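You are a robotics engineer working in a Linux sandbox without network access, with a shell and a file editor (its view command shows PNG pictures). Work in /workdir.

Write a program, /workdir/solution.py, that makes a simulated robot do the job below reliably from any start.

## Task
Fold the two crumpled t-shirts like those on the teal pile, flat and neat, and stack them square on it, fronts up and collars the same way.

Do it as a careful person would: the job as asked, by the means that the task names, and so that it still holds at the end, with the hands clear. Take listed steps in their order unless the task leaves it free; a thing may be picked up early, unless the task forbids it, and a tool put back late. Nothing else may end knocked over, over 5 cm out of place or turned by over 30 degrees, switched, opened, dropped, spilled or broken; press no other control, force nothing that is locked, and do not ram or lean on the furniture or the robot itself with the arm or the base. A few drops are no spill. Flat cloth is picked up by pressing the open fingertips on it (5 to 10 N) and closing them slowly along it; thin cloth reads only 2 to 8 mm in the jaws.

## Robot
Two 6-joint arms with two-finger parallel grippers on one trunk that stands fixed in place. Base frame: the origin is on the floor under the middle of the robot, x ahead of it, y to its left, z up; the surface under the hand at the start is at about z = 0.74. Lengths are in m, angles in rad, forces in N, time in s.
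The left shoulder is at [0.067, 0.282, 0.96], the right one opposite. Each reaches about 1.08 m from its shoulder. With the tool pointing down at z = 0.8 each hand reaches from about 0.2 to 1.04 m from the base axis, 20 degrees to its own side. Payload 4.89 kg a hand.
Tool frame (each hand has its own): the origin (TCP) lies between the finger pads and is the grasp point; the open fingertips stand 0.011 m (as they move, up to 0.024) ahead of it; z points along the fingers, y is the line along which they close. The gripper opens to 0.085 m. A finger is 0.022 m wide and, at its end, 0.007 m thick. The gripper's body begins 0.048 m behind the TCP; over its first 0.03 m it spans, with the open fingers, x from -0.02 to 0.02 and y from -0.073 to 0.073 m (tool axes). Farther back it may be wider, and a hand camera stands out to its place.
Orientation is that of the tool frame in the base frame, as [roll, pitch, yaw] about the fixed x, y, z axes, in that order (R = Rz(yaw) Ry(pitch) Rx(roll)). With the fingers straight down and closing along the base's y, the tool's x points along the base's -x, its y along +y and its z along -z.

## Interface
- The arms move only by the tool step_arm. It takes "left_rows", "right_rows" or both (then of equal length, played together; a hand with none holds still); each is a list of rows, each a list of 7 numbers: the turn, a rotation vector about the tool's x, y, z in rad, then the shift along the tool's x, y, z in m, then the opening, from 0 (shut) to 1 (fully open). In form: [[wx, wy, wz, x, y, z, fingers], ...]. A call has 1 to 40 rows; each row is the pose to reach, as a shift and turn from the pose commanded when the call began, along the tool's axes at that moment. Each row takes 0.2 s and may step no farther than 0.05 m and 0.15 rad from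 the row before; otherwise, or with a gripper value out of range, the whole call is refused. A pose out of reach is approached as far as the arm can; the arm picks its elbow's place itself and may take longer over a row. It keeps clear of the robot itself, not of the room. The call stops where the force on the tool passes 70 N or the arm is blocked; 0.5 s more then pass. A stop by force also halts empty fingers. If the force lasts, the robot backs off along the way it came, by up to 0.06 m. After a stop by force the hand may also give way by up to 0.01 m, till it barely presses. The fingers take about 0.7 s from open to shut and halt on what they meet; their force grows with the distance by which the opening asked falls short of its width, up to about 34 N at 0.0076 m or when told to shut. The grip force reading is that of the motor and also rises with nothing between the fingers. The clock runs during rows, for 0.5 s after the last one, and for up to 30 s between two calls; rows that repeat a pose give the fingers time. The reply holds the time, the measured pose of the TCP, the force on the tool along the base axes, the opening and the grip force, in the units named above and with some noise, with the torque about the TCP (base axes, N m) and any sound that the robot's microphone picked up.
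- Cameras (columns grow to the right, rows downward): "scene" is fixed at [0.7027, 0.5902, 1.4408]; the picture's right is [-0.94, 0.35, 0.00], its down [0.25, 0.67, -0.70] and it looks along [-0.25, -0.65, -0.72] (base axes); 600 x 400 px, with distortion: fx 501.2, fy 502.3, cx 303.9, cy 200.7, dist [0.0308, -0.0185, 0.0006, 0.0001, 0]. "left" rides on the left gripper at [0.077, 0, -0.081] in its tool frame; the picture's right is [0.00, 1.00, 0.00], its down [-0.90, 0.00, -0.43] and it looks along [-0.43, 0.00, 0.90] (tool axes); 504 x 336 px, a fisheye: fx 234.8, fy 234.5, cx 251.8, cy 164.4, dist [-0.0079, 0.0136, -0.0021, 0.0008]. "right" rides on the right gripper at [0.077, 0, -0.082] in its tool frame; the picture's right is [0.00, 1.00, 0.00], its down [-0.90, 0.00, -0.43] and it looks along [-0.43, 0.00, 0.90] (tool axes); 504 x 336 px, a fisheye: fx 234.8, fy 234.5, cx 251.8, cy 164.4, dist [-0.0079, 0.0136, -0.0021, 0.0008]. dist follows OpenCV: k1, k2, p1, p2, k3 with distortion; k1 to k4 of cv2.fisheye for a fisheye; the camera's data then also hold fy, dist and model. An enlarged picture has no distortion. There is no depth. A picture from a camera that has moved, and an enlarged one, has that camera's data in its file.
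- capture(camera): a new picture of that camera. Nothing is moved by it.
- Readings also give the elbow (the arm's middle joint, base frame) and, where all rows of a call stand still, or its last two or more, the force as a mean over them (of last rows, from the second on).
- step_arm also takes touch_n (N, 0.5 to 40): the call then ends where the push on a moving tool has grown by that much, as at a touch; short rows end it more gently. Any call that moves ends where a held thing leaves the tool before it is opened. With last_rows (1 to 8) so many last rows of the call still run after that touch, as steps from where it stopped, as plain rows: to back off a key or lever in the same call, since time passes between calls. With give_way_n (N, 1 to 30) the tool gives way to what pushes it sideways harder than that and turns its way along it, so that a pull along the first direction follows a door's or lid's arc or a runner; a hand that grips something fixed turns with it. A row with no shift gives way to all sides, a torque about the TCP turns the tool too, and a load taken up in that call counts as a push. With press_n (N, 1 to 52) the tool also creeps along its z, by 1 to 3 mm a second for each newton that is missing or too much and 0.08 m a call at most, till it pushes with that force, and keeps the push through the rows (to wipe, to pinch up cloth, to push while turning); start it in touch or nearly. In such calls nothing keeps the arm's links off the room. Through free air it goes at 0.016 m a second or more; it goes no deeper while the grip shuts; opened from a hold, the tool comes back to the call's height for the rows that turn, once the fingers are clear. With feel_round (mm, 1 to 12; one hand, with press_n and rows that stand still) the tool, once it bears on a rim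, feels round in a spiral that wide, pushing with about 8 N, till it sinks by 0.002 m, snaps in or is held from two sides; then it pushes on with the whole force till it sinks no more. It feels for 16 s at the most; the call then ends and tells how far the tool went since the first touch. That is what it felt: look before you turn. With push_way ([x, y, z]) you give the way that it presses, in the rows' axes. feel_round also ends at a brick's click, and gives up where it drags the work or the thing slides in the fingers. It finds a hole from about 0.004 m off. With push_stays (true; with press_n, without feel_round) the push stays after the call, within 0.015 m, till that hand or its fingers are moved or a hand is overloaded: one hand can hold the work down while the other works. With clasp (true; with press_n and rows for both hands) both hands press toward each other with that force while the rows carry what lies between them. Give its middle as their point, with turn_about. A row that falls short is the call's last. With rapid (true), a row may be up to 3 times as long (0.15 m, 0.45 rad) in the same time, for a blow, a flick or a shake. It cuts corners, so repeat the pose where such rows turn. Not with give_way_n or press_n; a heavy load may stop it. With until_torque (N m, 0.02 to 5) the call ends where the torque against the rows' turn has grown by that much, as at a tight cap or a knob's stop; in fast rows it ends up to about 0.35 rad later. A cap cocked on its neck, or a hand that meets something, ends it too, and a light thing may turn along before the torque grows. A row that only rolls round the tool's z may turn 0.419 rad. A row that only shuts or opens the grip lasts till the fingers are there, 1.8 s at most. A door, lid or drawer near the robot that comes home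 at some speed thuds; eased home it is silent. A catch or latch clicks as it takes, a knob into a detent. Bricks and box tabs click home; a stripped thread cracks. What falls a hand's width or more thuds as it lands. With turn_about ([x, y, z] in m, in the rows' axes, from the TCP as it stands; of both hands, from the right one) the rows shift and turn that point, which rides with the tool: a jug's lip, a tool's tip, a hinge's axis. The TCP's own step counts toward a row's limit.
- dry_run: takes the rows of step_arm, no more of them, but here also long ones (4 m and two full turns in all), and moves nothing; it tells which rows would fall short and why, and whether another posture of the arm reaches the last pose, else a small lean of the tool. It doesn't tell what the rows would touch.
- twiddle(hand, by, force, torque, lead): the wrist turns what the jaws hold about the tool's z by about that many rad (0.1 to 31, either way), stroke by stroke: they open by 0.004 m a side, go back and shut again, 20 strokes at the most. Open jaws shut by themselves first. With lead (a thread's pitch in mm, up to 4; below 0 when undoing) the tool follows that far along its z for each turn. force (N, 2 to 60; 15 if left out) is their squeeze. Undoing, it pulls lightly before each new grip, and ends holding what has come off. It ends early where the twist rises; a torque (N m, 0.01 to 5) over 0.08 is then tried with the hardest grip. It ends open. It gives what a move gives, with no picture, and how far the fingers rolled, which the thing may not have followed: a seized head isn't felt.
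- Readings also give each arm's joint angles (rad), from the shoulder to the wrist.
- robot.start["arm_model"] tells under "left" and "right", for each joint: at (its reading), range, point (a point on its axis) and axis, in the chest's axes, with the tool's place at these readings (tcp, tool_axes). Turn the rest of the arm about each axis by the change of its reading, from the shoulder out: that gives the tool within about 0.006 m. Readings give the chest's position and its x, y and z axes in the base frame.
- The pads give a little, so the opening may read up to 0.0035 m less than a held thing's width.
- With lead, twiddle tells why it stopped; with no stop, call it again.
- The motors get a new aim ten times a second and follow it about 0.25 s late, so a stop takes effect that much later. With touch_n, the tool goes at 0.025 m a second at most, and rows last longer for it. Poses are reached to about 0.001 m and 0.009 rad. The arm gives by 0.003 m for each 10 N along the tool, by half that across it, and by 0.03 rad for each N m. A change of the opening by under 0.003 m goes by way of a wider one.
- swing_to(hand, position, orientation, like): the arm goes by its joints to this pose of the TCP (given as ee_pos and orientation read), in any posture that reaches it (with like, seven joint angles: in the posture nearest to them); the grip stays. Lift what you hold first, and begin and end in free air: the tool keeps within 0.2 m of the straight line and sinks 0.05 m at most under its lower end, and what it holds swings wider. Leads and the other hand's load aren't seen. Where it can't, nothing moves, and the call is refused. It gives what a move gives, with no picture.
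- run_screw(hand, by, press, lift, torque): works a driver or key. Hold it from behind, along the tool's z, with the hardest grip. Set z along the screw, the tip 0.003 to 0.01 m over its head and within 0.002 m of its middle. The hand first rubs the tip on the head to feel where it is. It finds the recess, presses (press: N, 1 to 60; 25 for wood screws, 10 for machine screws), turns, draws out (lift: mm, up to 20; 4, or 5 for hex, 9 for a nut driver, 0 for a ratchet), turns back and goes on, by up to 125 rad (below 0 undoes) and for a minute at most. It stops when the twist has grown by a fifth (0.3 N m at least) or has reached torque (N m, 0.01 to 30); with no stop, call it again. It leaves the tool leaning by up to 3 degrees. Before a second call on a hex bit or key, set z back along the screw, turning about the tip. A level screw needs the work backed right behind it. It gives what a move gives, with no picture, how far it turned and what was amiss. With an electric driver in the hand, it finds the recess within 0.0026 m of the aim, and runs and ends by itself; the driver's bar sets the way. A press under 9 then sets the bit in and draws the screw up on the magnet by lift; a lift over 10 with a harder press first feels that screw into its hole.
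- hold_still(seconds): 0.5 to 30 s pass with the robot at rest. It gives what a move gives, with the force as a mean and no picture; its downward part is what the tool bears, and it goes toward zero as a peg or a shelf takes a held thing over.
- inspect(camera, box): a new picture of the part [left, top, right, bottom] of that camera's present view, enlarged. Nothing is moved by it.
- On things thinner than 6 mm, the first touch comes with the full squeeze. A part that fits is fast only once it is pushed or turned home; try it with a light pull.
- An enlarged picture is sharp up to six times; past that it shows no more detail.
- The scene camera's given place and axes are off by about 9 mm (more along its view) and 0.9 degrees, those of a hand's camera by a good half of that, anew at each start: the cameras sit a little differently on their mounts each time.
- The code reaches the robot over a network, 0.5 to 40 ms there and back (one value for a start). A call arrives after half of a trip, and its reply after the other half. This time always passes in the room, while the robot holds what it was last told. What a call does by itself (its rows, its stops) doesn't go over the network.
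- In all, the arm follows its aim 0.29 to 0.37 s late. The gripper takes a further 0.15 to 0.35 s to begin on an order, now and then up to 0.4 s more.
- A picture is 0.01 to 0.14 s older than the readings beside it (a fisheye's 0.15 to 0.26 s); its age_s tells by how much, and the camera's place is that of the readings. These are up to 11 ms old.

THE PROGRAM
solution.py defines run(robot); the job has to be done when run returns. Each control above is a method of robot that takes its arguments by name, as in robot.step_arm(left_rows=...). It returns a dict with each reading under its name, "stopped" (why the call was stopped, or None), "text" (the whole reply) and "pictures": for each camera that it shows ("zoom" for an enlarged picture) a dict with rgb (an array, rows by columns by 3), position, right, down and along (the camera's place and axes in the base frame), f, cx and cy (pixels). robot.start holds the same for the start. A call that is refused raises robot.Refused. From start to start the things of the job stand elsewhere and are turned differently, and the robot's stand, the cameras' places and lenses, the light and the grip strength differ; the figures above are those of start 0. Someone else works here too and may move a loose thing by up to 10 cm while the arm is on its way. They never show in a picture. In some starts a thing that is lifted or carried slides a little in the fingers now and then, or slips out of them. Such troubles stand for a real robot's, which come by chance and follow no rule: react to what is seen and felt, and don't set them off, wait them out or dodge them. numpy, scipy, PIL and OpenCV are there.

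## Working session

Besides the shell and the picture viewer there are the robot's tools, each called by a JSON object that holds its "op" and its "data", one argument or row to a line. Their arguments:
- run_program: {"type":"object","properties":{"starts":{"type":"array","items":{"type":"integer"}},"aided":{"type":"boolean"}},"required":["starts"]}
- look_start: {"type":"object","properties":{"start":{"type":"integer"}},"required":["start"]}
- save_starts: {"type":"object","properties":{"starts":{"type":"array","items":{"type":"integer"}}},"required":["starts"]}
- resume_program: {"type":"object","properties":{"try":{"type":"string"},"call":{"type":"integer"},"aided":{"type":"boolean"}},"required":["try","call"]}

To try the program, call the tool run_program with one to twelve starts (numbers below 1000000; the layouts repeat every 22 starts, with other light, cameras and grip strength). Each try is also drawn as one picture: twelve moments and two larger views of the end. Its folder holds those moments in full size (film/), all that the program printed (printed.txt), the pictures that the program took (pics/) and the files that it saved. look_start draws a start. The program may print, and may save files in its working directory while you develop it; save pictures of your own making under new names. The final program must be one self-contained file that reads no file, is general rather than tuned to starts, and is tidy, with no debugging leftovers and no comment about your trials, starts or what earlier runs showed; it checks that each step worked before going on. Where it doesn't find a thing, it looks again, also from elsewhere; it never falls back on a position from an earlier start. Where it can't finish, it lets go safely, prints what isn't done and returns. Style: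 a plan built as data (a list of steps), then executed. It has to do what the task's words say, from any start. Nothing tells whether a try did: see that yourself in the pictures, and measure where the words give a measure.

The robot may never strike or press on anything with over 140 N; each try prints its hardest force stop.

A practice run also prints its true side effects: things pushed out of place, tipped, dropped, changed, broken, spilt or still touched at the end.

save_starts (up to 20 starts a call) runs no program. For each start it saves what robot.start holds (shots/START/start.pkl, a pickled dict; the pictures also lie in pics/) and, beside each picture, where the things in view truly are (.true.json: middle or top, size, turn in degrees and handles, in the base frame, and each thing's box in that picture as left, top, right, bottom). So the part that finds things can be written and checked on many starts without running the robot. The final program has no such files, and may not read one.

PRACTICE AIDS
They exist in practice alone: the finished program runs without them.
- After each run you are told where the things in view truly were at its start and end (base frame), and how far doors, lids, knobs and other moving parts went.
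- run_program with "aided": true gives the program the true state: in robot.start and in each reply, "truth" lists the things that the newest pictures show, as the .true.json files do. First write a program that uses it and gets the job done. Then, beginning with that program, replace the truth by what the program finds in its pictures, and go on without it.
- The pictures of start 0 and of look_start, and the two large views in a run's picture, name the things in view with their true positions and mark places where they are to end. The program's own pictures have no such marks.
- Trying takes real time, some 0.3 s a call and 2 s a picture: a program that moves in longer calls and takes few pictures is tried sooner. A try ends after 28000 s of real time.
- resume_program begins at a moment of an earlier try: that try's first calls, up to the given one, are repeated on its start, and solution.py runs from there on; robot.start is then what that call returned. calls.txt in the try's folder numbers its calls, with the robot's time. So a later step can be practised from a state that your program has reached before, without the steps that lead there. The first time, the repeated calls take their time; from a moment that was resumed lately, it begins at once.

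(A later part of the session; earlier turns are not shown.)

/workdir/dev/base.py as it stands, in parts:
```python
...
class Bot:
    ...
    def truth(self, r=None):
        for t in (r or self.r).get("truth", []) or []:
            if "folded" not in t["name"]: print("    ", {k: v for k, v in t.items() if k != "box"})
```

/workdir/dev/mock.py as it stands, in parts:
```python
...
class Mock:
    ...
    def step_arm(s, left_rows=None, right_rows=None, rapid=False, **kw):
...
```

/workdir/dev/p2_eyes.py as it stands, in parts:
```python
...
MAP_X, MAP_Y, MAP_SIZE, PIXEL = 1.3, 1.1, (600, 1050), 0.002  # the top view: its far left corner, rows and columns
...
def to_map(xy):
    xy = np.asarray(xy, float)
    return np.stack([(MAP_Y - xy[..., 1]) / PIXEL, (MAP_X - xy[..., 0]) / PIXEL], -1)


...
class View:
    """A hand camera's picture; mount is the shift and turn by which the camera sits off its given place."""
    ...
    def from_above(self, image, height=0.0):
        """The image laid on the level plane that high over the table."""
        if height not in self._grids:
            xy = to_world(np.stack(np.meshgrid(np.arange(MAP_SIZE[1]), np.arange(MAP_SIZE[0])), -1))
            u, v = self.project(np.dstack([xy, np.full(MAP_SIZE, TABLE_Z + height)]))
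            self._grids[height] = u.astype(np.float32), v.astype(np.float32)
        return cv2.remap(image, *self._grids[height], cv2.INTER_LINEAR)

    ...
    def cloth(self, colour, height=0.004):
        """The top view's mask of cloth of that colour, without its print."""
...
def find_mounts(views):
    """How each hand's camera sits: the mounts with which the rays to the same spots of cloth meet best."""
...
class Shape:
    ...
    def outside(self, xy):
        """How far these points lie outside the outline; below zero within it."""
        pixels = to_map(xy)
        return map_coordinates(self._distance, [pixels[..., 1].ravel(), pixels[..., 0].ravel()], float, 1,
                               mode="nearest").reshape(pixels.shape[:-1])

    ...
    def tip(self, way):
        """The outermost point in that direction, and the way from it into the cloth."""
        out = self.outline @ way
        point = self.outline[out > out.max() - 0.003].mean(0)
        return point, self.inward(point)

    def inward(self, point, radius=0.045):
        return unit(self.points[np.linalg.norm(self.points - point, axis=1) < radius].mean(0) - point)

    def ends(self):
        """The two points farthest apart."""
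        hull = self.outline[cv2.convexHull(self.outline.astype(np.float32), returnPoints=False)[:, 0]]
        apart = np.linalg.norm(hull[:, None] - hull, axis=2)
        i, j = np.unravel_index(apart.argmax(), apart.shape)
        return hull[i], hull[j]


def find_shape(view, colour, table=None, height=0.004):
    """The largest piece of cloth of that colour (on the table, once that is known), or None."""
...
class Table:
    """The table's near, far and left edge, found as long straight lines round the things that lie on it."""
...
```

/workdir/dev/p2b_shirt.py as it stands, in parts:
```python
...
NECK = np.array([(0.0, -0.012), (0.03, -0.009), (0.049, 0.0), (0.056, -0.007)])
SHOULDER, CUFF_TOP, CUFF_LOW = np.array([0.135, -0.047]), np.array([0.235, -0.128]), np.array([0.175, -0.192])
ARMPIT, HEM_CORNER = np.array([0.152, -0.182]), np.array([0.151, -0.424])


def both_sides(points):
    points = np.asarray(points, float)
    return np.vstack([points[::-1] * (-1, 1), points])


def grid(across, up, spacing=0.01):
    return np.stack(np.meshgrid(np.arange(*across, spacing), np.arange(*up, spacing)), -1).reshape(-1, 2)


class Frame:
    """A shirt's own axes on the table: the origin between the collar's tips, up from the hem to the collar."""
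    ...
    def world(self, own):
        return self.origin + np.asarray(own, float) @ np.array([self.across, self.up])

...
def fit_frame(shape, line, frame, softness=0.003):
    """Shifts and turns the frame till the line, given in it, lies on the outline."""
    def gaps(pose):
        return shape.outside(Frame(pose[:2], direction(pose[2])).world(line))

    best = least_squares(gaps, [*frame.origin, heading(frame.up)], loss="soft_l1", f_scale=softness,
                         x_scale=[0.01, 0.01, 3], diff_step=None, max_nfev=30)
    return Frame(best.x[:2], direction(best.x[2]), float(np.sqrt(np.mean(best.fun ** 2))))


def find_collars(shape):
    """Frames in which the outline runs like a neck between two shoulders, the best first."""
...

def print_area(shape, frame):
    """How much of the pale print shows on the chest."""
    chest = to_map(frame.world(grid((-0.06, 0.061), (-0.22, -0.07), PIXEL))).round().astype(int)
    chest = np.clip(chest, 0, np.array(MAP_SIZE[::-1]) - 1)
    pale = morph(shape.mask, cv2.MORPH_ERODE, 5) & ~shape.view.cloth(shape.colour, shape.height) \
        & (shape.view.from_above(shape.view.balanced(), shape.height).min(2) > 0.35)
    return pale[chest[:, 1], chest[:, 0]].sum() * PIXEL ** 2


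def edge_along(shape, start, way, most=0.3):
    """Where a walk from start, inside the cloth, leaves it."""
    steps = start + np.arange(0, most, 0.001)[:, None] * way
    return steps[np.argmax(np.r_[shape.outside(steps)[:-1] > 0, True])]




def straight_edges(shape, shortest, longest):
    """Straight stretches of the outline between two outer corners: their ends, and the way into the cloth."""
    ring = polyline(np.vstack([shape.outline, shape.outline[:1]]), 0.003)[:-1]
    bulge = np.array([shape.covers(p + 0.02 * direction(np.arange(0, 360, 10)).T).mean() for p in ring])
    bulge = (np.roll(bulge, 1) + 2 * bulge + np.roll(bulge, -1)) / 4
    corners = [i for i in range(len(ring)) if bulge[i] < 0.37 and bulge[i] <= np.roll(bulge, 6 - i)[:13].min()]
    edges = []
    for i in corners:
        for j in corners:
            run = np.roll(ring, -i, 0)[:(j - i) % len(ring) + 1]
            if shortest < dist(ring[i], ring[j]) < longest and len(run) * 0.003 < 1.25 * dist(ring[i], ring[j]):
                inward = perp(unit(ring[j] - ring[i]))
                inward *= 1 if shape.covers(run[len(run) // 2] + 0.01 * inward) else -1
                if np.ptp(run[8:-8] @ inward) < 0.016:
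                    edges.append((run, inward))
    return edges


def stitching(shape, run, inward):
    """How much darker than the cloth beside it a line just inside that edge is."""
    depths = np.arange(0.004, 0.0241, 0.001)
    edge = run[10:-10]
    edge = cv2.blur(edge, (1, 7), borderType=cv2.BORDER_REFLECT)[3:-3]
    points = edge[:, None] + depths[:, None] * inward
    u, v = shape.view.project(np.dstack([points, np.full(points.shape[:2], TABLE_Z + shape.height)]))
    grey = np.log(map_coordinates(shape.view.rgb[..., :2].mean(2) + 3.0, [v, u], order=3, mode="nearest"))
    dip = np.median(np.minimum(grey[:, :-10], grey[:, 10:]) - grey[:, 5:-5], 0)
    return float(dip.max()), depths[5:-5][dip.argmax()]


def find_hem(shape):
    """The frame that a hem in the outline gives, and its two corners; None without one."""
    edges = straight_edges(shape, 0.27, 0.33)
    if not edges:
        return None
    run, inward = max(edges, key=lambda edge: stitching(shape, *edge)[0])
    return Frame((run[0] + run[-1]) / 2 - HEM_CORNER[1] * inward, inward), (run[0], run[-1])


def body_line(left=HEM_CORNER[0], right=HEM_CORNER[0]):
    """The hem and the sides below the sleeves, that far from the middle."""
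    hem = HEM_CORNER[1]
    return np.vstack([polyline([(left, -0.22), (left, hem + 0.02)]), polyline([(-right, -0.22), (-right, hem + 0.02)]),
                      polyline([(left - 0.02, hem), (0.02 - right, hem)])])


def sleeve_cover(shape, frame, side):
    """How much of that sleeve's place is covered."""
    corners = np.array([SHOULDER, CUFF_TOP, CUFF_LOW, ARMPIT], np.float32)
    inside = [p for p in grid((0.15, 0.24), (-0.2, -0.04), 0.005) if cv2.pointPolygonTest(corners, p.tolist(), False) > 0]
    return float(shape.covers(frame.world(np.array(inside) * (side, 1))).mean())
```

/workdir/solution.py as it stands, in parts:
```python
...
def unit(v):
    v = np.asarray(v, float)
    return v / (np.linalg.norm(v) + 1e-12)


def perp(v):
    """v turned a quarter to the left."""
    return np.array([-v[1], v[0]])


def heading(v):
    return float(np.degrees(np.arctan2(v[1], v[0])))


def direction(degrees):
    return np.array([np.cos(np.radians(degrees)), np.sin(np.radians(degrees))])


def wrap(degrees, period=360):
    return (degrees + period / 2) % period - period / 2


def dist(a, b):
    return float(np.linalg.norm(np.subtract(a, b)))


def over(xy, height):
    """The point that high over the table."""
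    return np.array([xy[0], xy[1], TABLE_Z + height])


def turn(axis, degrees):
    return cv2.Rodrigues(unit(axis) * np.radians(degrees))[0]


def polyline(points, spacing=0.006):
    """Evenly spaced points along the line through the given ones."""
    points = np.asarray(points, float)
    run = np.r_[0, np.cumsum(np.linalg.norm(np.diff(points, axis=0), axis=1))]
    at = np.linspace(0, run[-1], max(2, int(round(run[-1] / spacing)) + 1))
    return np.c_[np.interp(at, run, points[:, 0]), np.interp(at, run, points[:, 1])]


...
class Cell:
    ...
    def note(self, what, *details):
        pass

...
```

View /workdir/m.png

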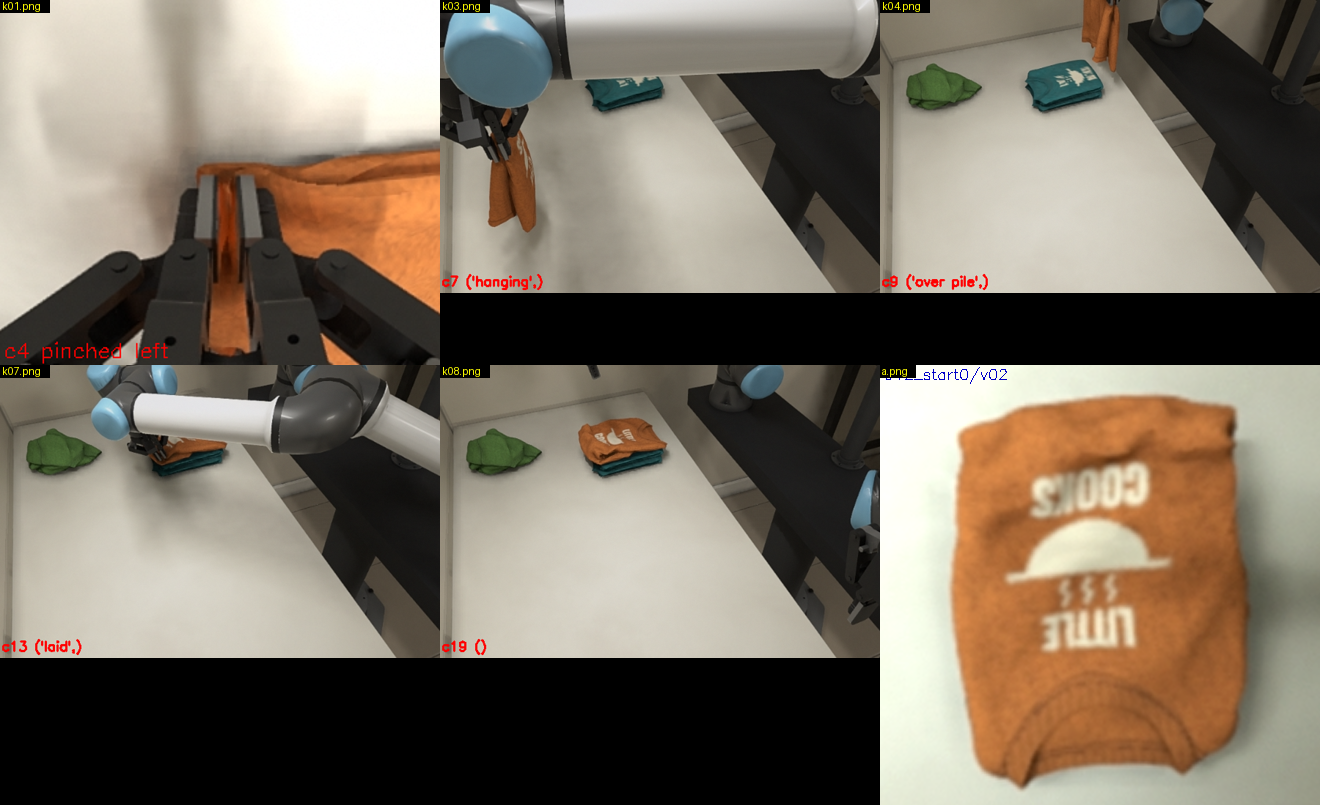

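```bash
cd /workdir; R=runs/012_start0; ls $R/film $R/pics; python3 - <<'EOF'
from PIL import Image
R='/workdir/runs/012_start0/'
a=Image.open(R+'k08.png').crop((150,50,330,170)).resize((720,480),Image.BICUBIC)
b=Image.open(R+'k05.png').resize((400,333)); c=Image.open(R+'k06.png').resize((400,333)); d=Image.open(R+'k02.png').resize((400,333))
e=Image.open('/workdir/runs/010_start0/k05.png').crop((170,50,305,170)).resize((540,480),Image.BICUBIC)
W=Image.new('RGB',(1260,813)); W.paste(a,(0,0)); W.paste(e,(720,0)); W.paste(b,(0,480)); W.paste(c,(400,480)); W.paste(d,(800,480)); W.save('/workdir/m.png')
EOF
```

```text
runs/012_start0/film:
00_137s.png
01_144s.png
02_144s.png
03_148s.png
04_148s.png
05_151s.png
06_151s.png
07_154s.png
08_154s.png
09_161s.png
10_161s.png
11_161s.png

runs/012_start0/pics:
098_right.json
098_right.png
102_left.json
102_left.png
103_right.json
103_right.png
105_scene.json
105_scene.png
107_scene.json
107_scene.png
109_left.json
109_left.png
110_right.json
110_right.png
111_scene.json
111_scene.png
114_right.json
114_right.png
116_right.json
116_right.png
117_scene.json
117_scene.png
```

View /workdir/m.png

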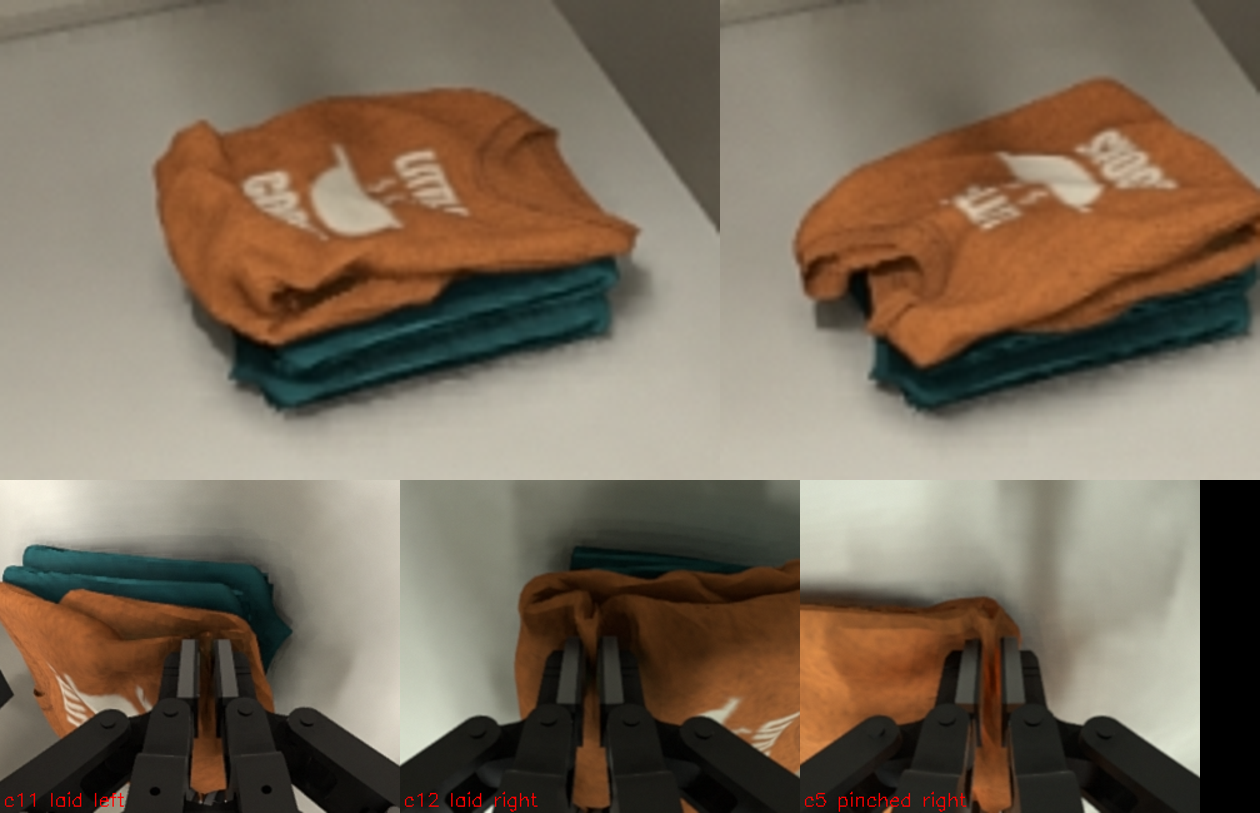

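```bash
cd /workdir; cat dev/sheet.py dev/lg.py; python3 dev/sheet.py 008 0.55 2 99; python3 -c "
from PIL import Image; print(Image.open('/workdir/m.png').size)"; for s in 0 1 2 3 13 18; do echo == $s; grep -E "\] (see|setback|width)" runs/008_start$s/log.txt | sed 's/  |l.*//; s/ |l.*//' | cut -c1-90 | tr '\n' ';'; echo; done
```

```text
import sys,glob
from PIL import Image, ImageDraw
# usage: sheet.py run_prefix [scale] [first] [last]
pre=sys.argv[1]; sc=float(sys.argv[2]) if len(sys.argv)>2 else 0.75
a=int(sys.argv[3]) if len(sys.argv)>3 else 0; b=int(sys.argv[4]) if len(sys.argv)>4 else 999
w,h=int(320*sc),int(300*sc); per=2000//w
rows=[]
for d in sorted(glob.glob(f'runs/{pre}*')):
    fs=sorted(glob.glob(d+'/o[0-9]*.png'))[a:b]
    for i in range(0,len(fs),per): rows.append((d,fs[i:i+per]))
W=Image.new('RGB',(w*max(len(r[1]) for r in rows),h*len(rows))); D=ImageDraw.Draw(W)
for j,(d,fs) in enumerate(rows):
    for i,f in enumerate(fs):
        W.paste(Image.open(f).resize((w,h),Image.LANCZOS),(i*w,j*h)); t=d.split('_')[-1].replace('start','s')+' '+f.split('/')[-1][:-4]
        D.rectangle([i*w,j*h,i*w+6*len(t)+4,j*h+11],fill=0); D.text((i*w+2,j*h),t,fill=(255,255,0))
W.save('m.png'); print(W.size)
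import sys,re
# lg.py run first last : compact log
for l in open(f'/workdir/runs/{sys.argv[1]}/log.txt'):
    m=re.match(r'\[c(\d+) ',l)
    if not m: continue
    n=int(m.group(1))
    if len(sys.argv)>2 and not int(sys.argv[2])<=n<=int(sys.argv[3]): continue
    if len(sys.argv)>4 and not re.search(sys.argv[4],l): continue
    l=re.sub(r'np\.float64|array|stopped in|the force on the tool changed by as much','',l.rstrip())
    l=re.sub(r'\|[lr] \[[^\]]*, 0\.(3[56]\d?)\] F\[[^\]]*\] o\S+','',l)
    if re.search(r'\] (look|draw) ',l): l=l.split(' [[')[0]
    if re.search(r'\] (collars|measure|shoulders|width|pile|variant|survey|see|why)',l): l=l.split(' |')[0]
    print(re.sub(r' +',' ',l).replace(', ',',').replace('0.','.')[:300])
(1936, 990)
(1936, 990)
== 0
[c22 32s/196] see None None;[c28 46s/325] see None None;[c34 61s/436] see None None;[c38 71s/512] width 0.524 stopped in row 1 (right hand): the force on the tool changed by ;[c42 79s/559] see 0.0019 None;[c46 88s/646] width 0.306 stopped in row 1 (right hand): the force on the tool changed by ;[c51 97s/697] see 0.0029 (0.0025, [0.94, 0.9]);[c59 110s/764] see 0.0018 (0.0028, [0.96, 0.9]);[c63 120s/823] width 0.388 stopped in row 1 (left hand): the force on the tool changed by ;[c70 130s/881] see 0.0036 (0.0022, [0.68, 0.43]);[c78 142s/950] see 0.0014 (0.0025, [0.92, 0.95]);[c82 152s/1006] width 0.286 stopped in row 1 (left hand): the force on the tool changed by;[c87 161s/1059] see 0.0018 (0.0025, [0.92, 0.62]);[c91 172s/1155] width 0.301 stopped in row 1 (left hand): the force on the tool changed by;[c98 181s/1275] see 0.0062 (0.0028, [0.94, 0.7]);[c100 187s/1346] setback no cloth in the left hand;[c103 192s/1393] see 0.0074 (0.0034, [0.91, 0.7]);
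== 1
[c22 33s/223] see None None;[c28 47s/375] see None None;[c34 62s/478] see None None;[c38 71s/548] width 0.492 stopped in row 2 (left hand): the force on the tool changed by a;[c42 78s/613] see 0.0015 None;[c46 87s/686] width 0.344 stopped in row 1 (left hand): the force on the tool changed by a;[c51 95s/729] see 0.0023 (0.0023, [0.95, 0.9]);[c55 106s/785] width 0.287 stopped in row 1 (left hand): the force on the tool changed by ;[c60 116s/834] see 0.0016 (0.003, [0.83, 0.94]);[c64 126s/906] width 0.299 stopped in row 1 (left hand): the force on the tool changed by ;[c69 133s/956] see 0.0016 (0.0037, [0.95, 0.86]);[c77 145s/1021] see 0.0019 (0.0042, [0.95, 0.98]);[c81 155s/1074] width 0.409 stopped in row 1 (left hand): the force on the tool changed by;[c88 165s/1119] see 0.0105 (0.0049, [0.89, 0.88]);[c96 178s/1312] see 0.0018 (0.006, [0.81, 0.98]);[c100 188s/1507] width 0.29 stopped in row 1 (left hand): the force on the tool changed by;[c105 197s/1649] see 0.0056 (0.0044, [0.88, 0.94]);
== 2
[c22 33s/215] see None None;[c28 48s/379] see None None;[c34 63s/527] see None None;[c40 77s/652] see 0.0103 None;[c44 87s/727] width 0.49 stopped in row 2 (right hand): the force on the tool changed by a;[c48 95s/775] see 0.0025 None;[c52 105s/840] width 0.284 stopped in row 1 (right hand): the force on the tool changed by;[c57 114s/906] see 0.0025 (0.0027, [0.94, 0.8]);[c61 124s/970] width 0.299 stopped in row 1 (left hand): the force on the tool changed by ;[c66 134s/1024] see 0.0023 (0.0043, [0.92, 0.7]);[c74 147s/1089] see 0.0028 (0.0038, [0.94, 0.84]);[c78 156s/1218] width 0.34 stopped in row 1 (left hand): the force on the tool changed by ;[c83 164s/1350] see 0.0018 (0.005, [0.95, 0.82]);[c87 173s/1530] width 0.296 stopped in row 1 (left hand): the force on the tool changed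 by;[c92 184s/1807] see 0.0017 (0.0047, [0.94, 0.6]);[c96 193s/2028] width 0.288 stopped in row 1 (left hand): the force on the tool changed by;[c101 202s/2208] see 0.0066 (0.0048, [0.72, 0.67]);
== 3
[c22 34s/245] see None None;[c28 48s/415] see None None;[c34 63s/532] see None None;[c38 73s/640] width 0.436 stopped in row 2 (left hand): the force on the tool changed by a;[c42 81s/703] see 0.0027 None;[c46 91s/766] width 0.305 stopped in row 1 (right hand): the force on the tool changed by ;[c51 101s/819] see 0.0066 (0.0041, [0.9, 0.94]);[c53 107s/852] setback no cloth in the left hand;[c56 111s/871] see 0.0068 (0.0044, [0.81, 0.96]);[c58 118s/905] setback no cloth in the left hand;[c61 122s/924] see 0.0073 (0.0042, [0.84, 0.97]);[c69 134s/986] see 0.0066 (0.0027, [0.9, 0.91]);[c73 144s/1045] width 0.295 stopped in row 1 (left hand): the force on the tool changed by;[c80 154s/1092] see 0.0064 (0.0025, [0.9, 0.17]);[c88 167s/1321] see 0.0051 (0.0024, [0.94, 0.69]);[c92 177s/1496] width 0.293 stopped in row 1 (right hand): the force on the tool changed b;[c99 187s/1649] see 0.0047 (0.0042, [0.87, 0.94]);
== 13
[c22 34s/215] see None None;[c28 49s/353] see None None;[c34 63s/446] see None None;[c38 74s/532] width 0.456 stopped in row 2 (right hand): the force on the tool changed by ;[c42 82s/603] see 0.0087 None;[c48 97s/712] see None None;[c52 108s/789] width 0.486 stopped in row 2 (right hand): the force on the tool changed by;[c56 116s/848] see 0.0138 None;[c62 130s/951] see None None;[c66 141s/1040] width 0.468 stopped in row 2 (right hand): the force on the tool changed b;[c70 149s/1092] see 0.0026 None;[c74 160s/1332] width 0.299 stopped in row 1 (left hand): the force on the tool changed by;[c79 168s/1494] see 0.0047 None;[c81 174s/1568] setback no cloth in the left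 hand;[c84 178s/1625] see 0.0037 None;[c88 189s/1981] width 0.286 stopped in row 1 (left hand): the force on the tool changed by;[c95 199s/2207] see 0.0049 (0.0022, [0.66, 0.48]);[c99 208s/2338] width 0.312;[c104 216s/2439] see 0.0065 None;
== 18
[c22 32s/196] see None None;[c28 48s/361] see None None;[c34 63s/470] see None None;[c38 73s/587] width 0.434 stopped in row 2 (left hand): the force on the tool changed by a;[c42 81s/661] see 0.0028 None;[c46 93s/755] width 0.295 stopped in row 1 (left hand): the force on the tool changed by a;[c51 101s/800] see 0.0049 (0.0057, [0.0, 0.0]);[c55 111s/860] width 0.28 stopped in row 1 (left hand): the force on the tool changed by a;[c59 120s/911] see 0.0032 (0.0046, [0.44, 0.61]);[c63 130s/969] width 0.3 stopped in row 1 (right hand): the force on the tool changed by a;[c68 137s/1009] see 0.0061 (0.0025, [0.34, 0.0]);[c76 151s/1100] see 0.0053 (0.0026, [0.32, 0.0]);[c80 161s/1282] width 0.284 stopped in row 1 (right hand): the force on the tool changed b;[c84 169s/1394] see 0.0026 (0.0047, [0.68, 0.51]);[c88 179s/1547] width 0.35 stopped in row 1 (left hand): the force on the tool changed by ;[c93 186s/1708] see 0.0091 (0.0063, [0.22, 0.1]);[c97 197s/1941] width 0.268 stopped in row 1 (left hand): the force on the tool changed by;[c101 207s/2098] see 0.0014 (0.0068, [0.62, 0.66]);
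```

View /workdir/m.png

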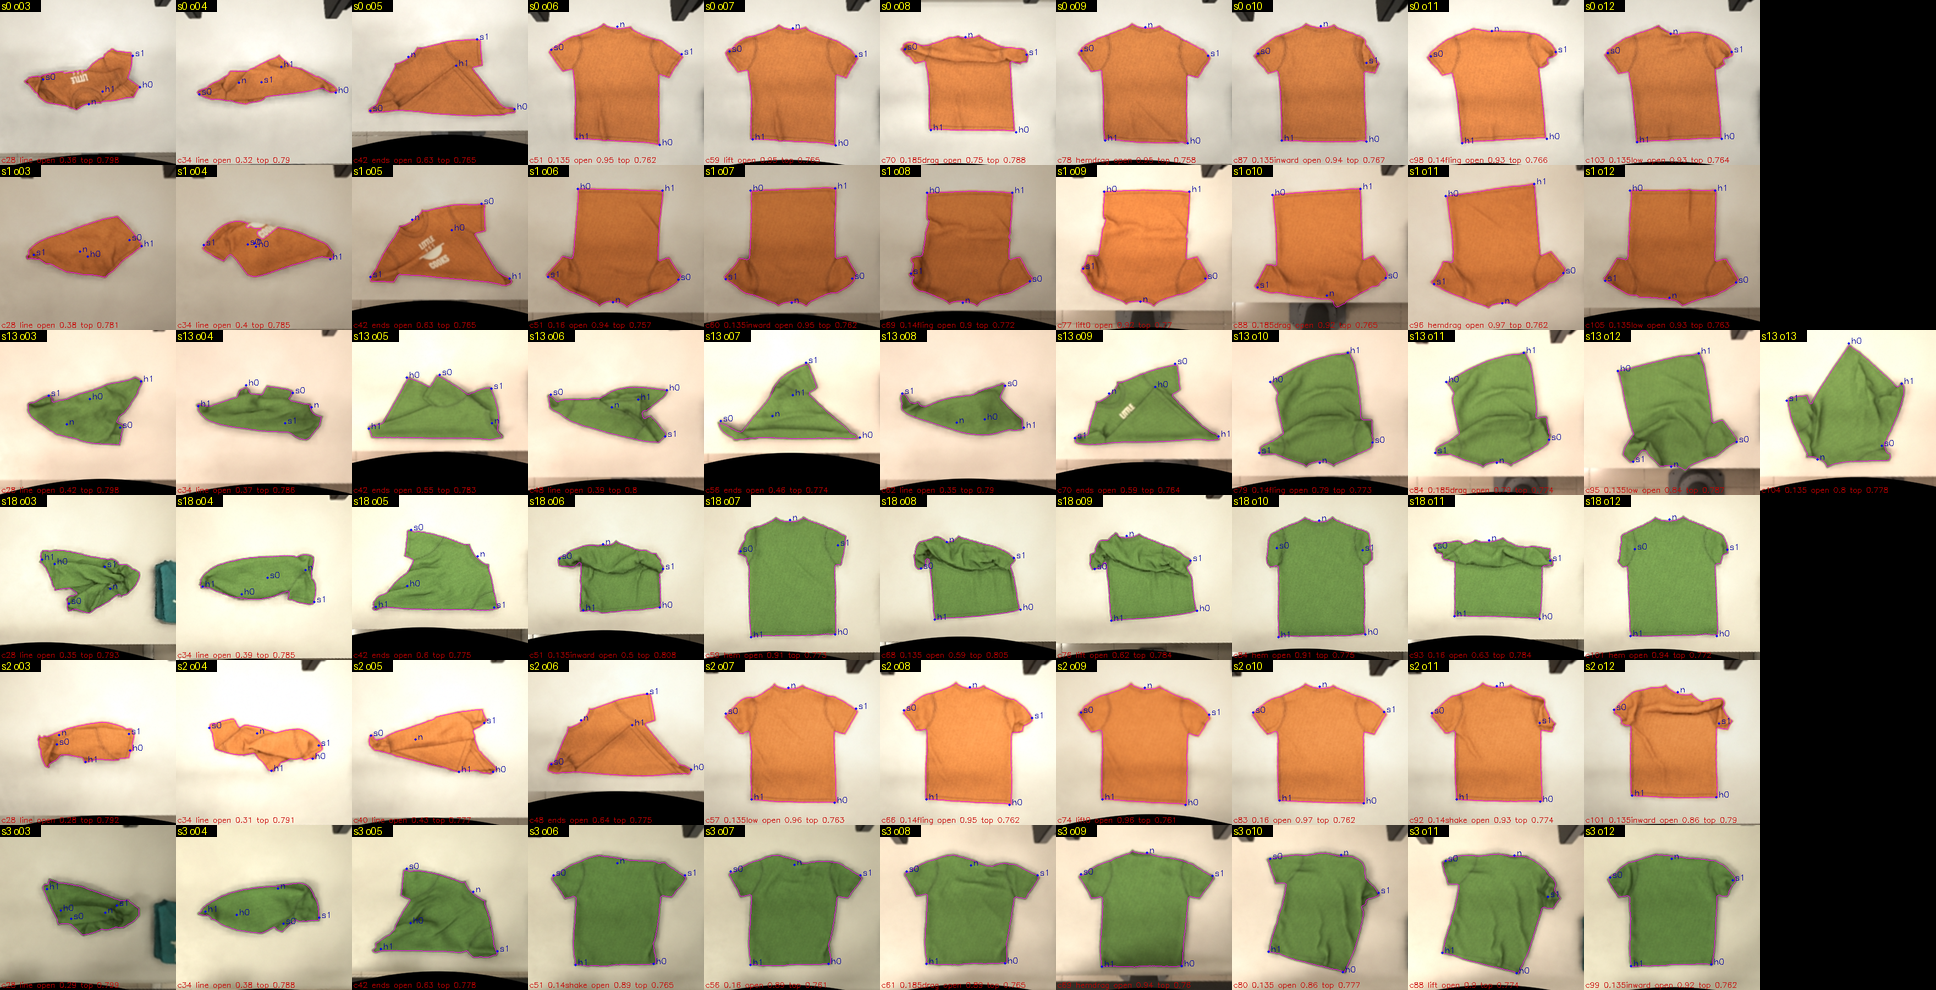

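```bash
cd /workdir; mkdir -p dev/old; cp dev/p*.py dev/dbg.py dev/old/; cat > dev/p0_head.py <<'EOF'
"""Folds two crumpled t-shirts and stacks them on the teal pile.

Each shirt is worked open till it lies flat on its front, folded at both sides and in half, and laid on the pile
front up. All is seen with the hand cameras, as outlines on the table. Every step begins with a look that checks
the step before; where that one did not hold, the shirt is laid flat anew.
"""
from collections import namedtuple

import cv2
import numpy as np
from scipy.ndimage import map_coordinates
from scipy.optimize import least_squares
from scipy.spatial.transform import Rotation

HANDS = ("left", "right")
SIDE = {"left": 1, "right": -1}
OTHER = {"left": "right", "right": "left"}
TABLE_Z = 0.74
X, Y = np.array([1.0, 0.0]), np.array([0.0, 1.0])


class Setback(Exception):
    """A move did not work; its step can be tried again."""


class Undone(Setback):
    """The shirt does not lie as the steps so far should have left it."""


class OutOfTime(Exception):
    """There is no time for another try."""


EOF
sed -n '/^def unit/,$p' dev/old/p0_head.py >> dev/p0_head.py
cat > dev/p1_arms.py <<'EOF'
ARM_BASE = {"left": np.array([0.06, 0.42]), "right": np.array([0.06, -0.42])}
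TIP = 0.024  # places of a hand are those of its shut fingertips, this far ahead of the TCP
SHOULDER_Z, ARM_OFFSET, WRIST_LINK, TOOL_LINK = 0.96, 0.133, 0.1, 0.242 + TIP
ARM_FOLDED, ARM_STRETCHED = 0.175, 0.795  # from the shoulder to the wrist
MOST_LEAN = 42  # degrees; with more the wrist comes near the table
FAST, BRISK, SLOW = 0.135, 0.09, 0.045  # m a row
JAWS = 0.085


def pointing_down(yaw=0.0, pitch=0.0, roll=0.0):
    """The tool's axes; with yaw 0 the fingers close along y and the camera faces away from the robot."""
    return turn((0, 0, 1), yaw) @ turn((0, 1, 0), -pitch) @ turn((1, 0, 0), roll) @ np.diag([-1.0, 1.0, -1.0])


def arm_plane(hand, xy):
    """Heading (degrees) of the arm that reaches xy, and how far out along it xy lies."""
    d = np.asarray(xy[:2]) - ARM_BASE[hand]
    r = max(np.linalg.norm(d), ARM_OFFSET + 0.01)
    return heading(d) + SIDE[hand] * np.degrees(np.arcsin(ARM_OFFSET / r)), np.sqrt(r * r - ARM_OFFSET ** 2)


def out_of_reach(hand, p, axes):
    """1 for a pose that is too far, -1 for one that is too near, else 0."""
    wrist = p - TOOL_LINK * axes[:, 2]
    way, out = arm_plane(hand, wrist)
    link = WRIST_LINK * unit([-axes[2, 2], axes[:2, 2] @ direction(way)])
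    length = np.hypot(out - link[0], wrist[2] - link[1] - SHOULDER_Z)
    return 1 if length > ARM_STRETCHED else -1 if length < ARM_FOLDED or out < ARM_OFFSET else 0


def leaning(hand, p, axes, degrees):
    """The axes with the fingers leant outward, away from the arm's base."""
    return turn((*-perp(direction(arm_plane(hand, p)[0])), 0), degrees) @ axes


def lean_needed(hand, p, axes=pointing_down()):
    """By how many degrees the fingers have to lean outward (below zero: inward) to reach p."""
    sign = out_of_reach(hand, p, axes)
    low, high = 0.0, 80.0 * sign
    for _ in range(9 * abs(sign)):
        mid = (low + high) / 2
        low, high = (mid, high) if out_of_reach(hand, p, leaning(hand, p, axes, mid)) == sign else (low, mid)
    return high


def reaching(hand, p, axes):
    """The tool's axes nearest to the given ones with which the hand reaches p."""
    return leaning(hand, p, axes, lean_needed(hand, p, axes))


def level_pitch(hand, p, yaw):
    """The pitch that does most of the leaning, for a pitch leaves the two fingertips level."""
    return min(range(-35, 36, 5), key=lambda a: 6 * abs(lean_needed(hand, p, pointing_down(yaw, a))) + abs(a))


def clearance(places):
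    """The gap, seen from above, between the middle lines of the two arms with their hands at these places."""
    lines = []
    for hand, xy in places.items():
        way = direction(arm_plane(hand, xy)[0])
        wrist = xy[:2] - WRIST_LINK * way
        lines.append(polyline([xy[:2], wrist, wrist + SIDE[hand] * ARM_OFFSET * perp(way), ARM_BASE[hand]], 0.02))
    return np.linalg.norm(lines[0][:, None] - lines[1], axis=2).min()


def workable(places):
    """Whether the hands get down to these places on the table."""
    return all(abs(lean_needed(h, over(xy, 0))) <= MOST_LEAN for h, xy in places.items()) and \
        (len(places) < 2 or clearance(places) > 0.118)


def handiest(xy):
    return min(HANDS, key=lambda h: dist(xy, ARM_BASE[h]))


class Aim:
    """Where a hand is to go and how wide it is to open; what is None stays. The tool leans where it must to reach."""

    def __init__(self, p=None, yaw=None, pitch=None, roll=None, width=None):
        self.p, self.angles, self.width = p, (yaw, pitch, roll), width

    def angles_after(self, before):
        return np.array([old if new is None else new for old, new in zip(before, self.angles)], float)


class Arms:
    """Turns aims in the base frame into rows for step_arm."""

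    def __init__(self, robot):
        self.robot, self.reading = robot, robot.start
        self.width = {h: self.opening(h) for h in HANDS}
        self.angles = {h: np.array([wrap(heading(self.axes(h)[:2, 1]) - 90), 0, 0]) for h in HANDS}

    def place(self, hand):
        return self.reading[hand + "_ee_pos"] + TIP * self.axes(hand)[:, 2]

    def axes(self, hand):
        return Rotation.from_euler("xyz", self.reading[hand + "_orientation"]).as_matrix()

    def yaw(self, hand):
        return self.angles[hand][0]

    def opening(self, hand):
        return self.reading[hand + "_opening"]

    def move(self, *legs, step=FAST, hold=0, **options):
        """Runs through the legs, each a dict of aims by hand, with "step" or "rows" if it has its own pace."""
        hands = [h for h in HANDS if any(h in leg for leg in legs)]
        rapid = max(leg.get("step", step) for leg in legs) > SLOW
        tracks = {h: [(self.place(h), self.axes(h), self.width[h])] for h in hands}
        for leg in legs:
            aims, pace = {h: leg.get(h, Aim()) for h in hands}, leg.get("step", step)
            least = [int(dist(tracks[h][-1][0], aim.p) / pace) for h, aim in aims.items() if aim.p is not None]
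            for count in range(max([leg.get("rows", 1)] + least), 200):
                pieces = {h: self._piece(h, tracks[h][-1], aim, count) for h, aim in aims.items()}
                if all(self._within(tracks[h][-1:] + pieces[h], pace, 0.42 if rapid else 0.14) for h in hands):
                    break
            for h, aim in aims.items():
                tracks[h] += pieces[h]
                self.angles[h] = aim.angles_after(self.angles[h])
        tracks = {h: t[1:] + t[-1:] * hold for h, t in tracks.items()}
        for first in range(0, len(tracks[hands[0]]), 40):
            part = {h: t[first:first + 40] for h, t in tracks.items()}
            rows = {h + "_rows": self._rows(h, t) for h, t in part.items()}
            self.reading = self.robot.step_arm(**rows, **options, **({"rapid": True} if rapid else {}))
            self.width.update({h: t[-1][2] for h, t in part.items()})
            if self.reading["stopped"]:
                break
        return self.reading["stopped"]

    def _piece(self, hand, start, aim, count):
        """So many poses from start to the aim."""
        p0, axes0, width0 = start
        p1 = p0 if aim.p is None else np.asarray(aim.p, float)
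        width1 = width0 if aim.width is None else aim.width
        angles0, angles1 = self.angles[hand], aim.angles_after(self.angles[hand])

        def plain(share):
            return reaching(hand, p0 + share * (p1 - p0), pointing_down(*(angles0 + share * (angles1 - angles0))))

        off = Rotation.from_matrix(plain(0).T @ axes0).as_rotvec()
        fading = aim.p is not None or aim.angles != (None, None, None)
        return [(p0 + s * (p1 - p0), plain(s) @ Rotation.from_rotvec(off * (1 - s * fading)).as_matrix(),
                 width0 + s * (width1 - width0)) for s in np.arange(1, count + 1) / count]

    @staticmethod
    def _within(track, shift, angle):
        return all(dist(a[0], b[0]) <= shift + 1e-6 and np.trace(a[1].T @ b[1]) >= 1 + 2 * np.cos(angle)
                   for a, b in zip(track, track[1:]))

    def _rows(self, hand, track):
        tcp, axes0 = self.reading[hand + "_ee_pos"], self.axes(hand)
        return [[*Rotation.from_matrix(axes0.T @ axes).as_rotvec().tolist(),
                 *(axes0.T @ (p - TIP * axes[:, 2] - tcp)).tolist(), float(np.clip(width / JAWS, 0, 1))]
                for p, axes, width in track]


EOF
python3 - <<'EOF'
s=open('/workdir/dev/old/p2b_shirt.py').read()
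s=s.replace('''ARMPIT, HEM_CORNER = np.array([0.152, -0.182]), np.array([0.151, -0.424])
''','''ARMPIT, HALF_WIDTH, LENGTH = np.array([0.152, -0.182]), 0.151, 0.424
HALF_FOLDED, FOLDED_LENGTH, PILE_HEIGHT, THICKNESS = 0.09, 0.222, 0.042, 0.024  # those of the shirts on the pile
FIRST_FOLD = 0.206  # below the collar; the pinch that lifts the folded shirt draws its fold on to FOLDED_LENGTH
''').replace("- HEM_CORNER[1] * inward","+ LENGTH * inward").replace("diff_step=None, ","").replace('\n\n\n\n\ndef straight','\n\n\ndef straight')
a=s.index('def body_line'); b=s.index('def sleeve_cover')
s=s[:a]+'''def body_line(left=HALF_WIDTH, right=HALF_WIDTH, top=0.22, length=LENGTH):
    """The lower edge, and the sides up to top; they are that far from the middle."""
    sides = [polyline([(u, -top), (u, 0.02 - length)]) for u in (left, -right)]
    return np.vstack([*sides, polyline([(left - 0.02, -length), (0.02 - right, -length)])])


def folded_line():
    """The outline of a shirt on the pile."""
    top = polyline(both_sides([*NECK, (HALF_FOLDED, -0.035)]))
    return np.vstack([top, body_line(HALF_FOLDED, HALF_FOLDED, 0.035, FOLDED_LENGTH)])


def fit_folded(shape, ups):
    """The frame of a folded shirt whose collar points about one of these ways (degrees)."""
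    starts = [Frame(shape.centre + 0.53 * FOLDED_LENGTH * direction(up), direction(up)) for up in ups]
    return min((fit_frame(shape, folded_line(), start) for start in starts), key=lambda frame: frame.misfit)


def beyond_folded(frame, xy):
    """How far these points lie outside the box of the folded shirt in that frame."""
    return (np.abs(frame.own(xy) + (0, FOLDED_LENGTH / 2)) - (HALF_FOLDED, FOLDED_LENGTH / 2)).max(-1)


'''+s[b:]
s=s.replace('''    inside = [p for p in grid((0.15, 0.24), (-0.2, -0.04), 0.005) if cv2.pointPolygonTest(corners, p.tolist(), False) > 0]
''','''    around = grid((0.15, 0.24), (-0.2, -0.04), 0.005)
    inside = [p for p in around if cv2.pointPolygonTest(corners, p.tolist(), False) > 0]
''')
s=s.replace('''def print_area(shape, frame):
    """How much of the pale print shows on the chest."""''','''def front_up(shape, frame):
    """Whether the pale print shows on the chest."""''').replace("return pale[chest[:, 1], chest[:, 0]].sum() * PIXEL ** 2","return pale[chest[:, 1], chest[:, 0]].sum() * PIXEL ** 2 > 0.00035")
s=s.replace("return float(dip.max()), depths[5:-5][dip.argmax()]","return float(dip.max())").replace("stitching(shape, *edge)[0]","stitching(shape, *edge)")
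s=s.replace('''    return Frame((run[0] + run[-1]) / 2 + LENGTH * inward, inward), (run[0], run[-1])''','''    return fit_frame(shape, body_line(), Frame((run[0] + run[-1]) / 2 + LENGTH * inward, inward)), (run[0], run[-1])''')
open('/workdir/dev/p2b_shirt.py','w').write(s.rstrip()+'\n\n\n')
EOF
cat > dev/p3_cell.py <<'EOF'
# ---------------------------------------------------------------- looking, pinching, laying down

CAMERA_IN_TOOL, CAMERA_TILT = np.array([0.077, 0.0, -0.081 - TIP]), 25.5
SURVEY_POSES = [((0.55, 0.30, 1.2), (0, -8, 0)), ((0.62, 0.22, 1.03), (-80, -20, 0)), ((0.46, 0.25, 0.98), (0, 20, 0)),
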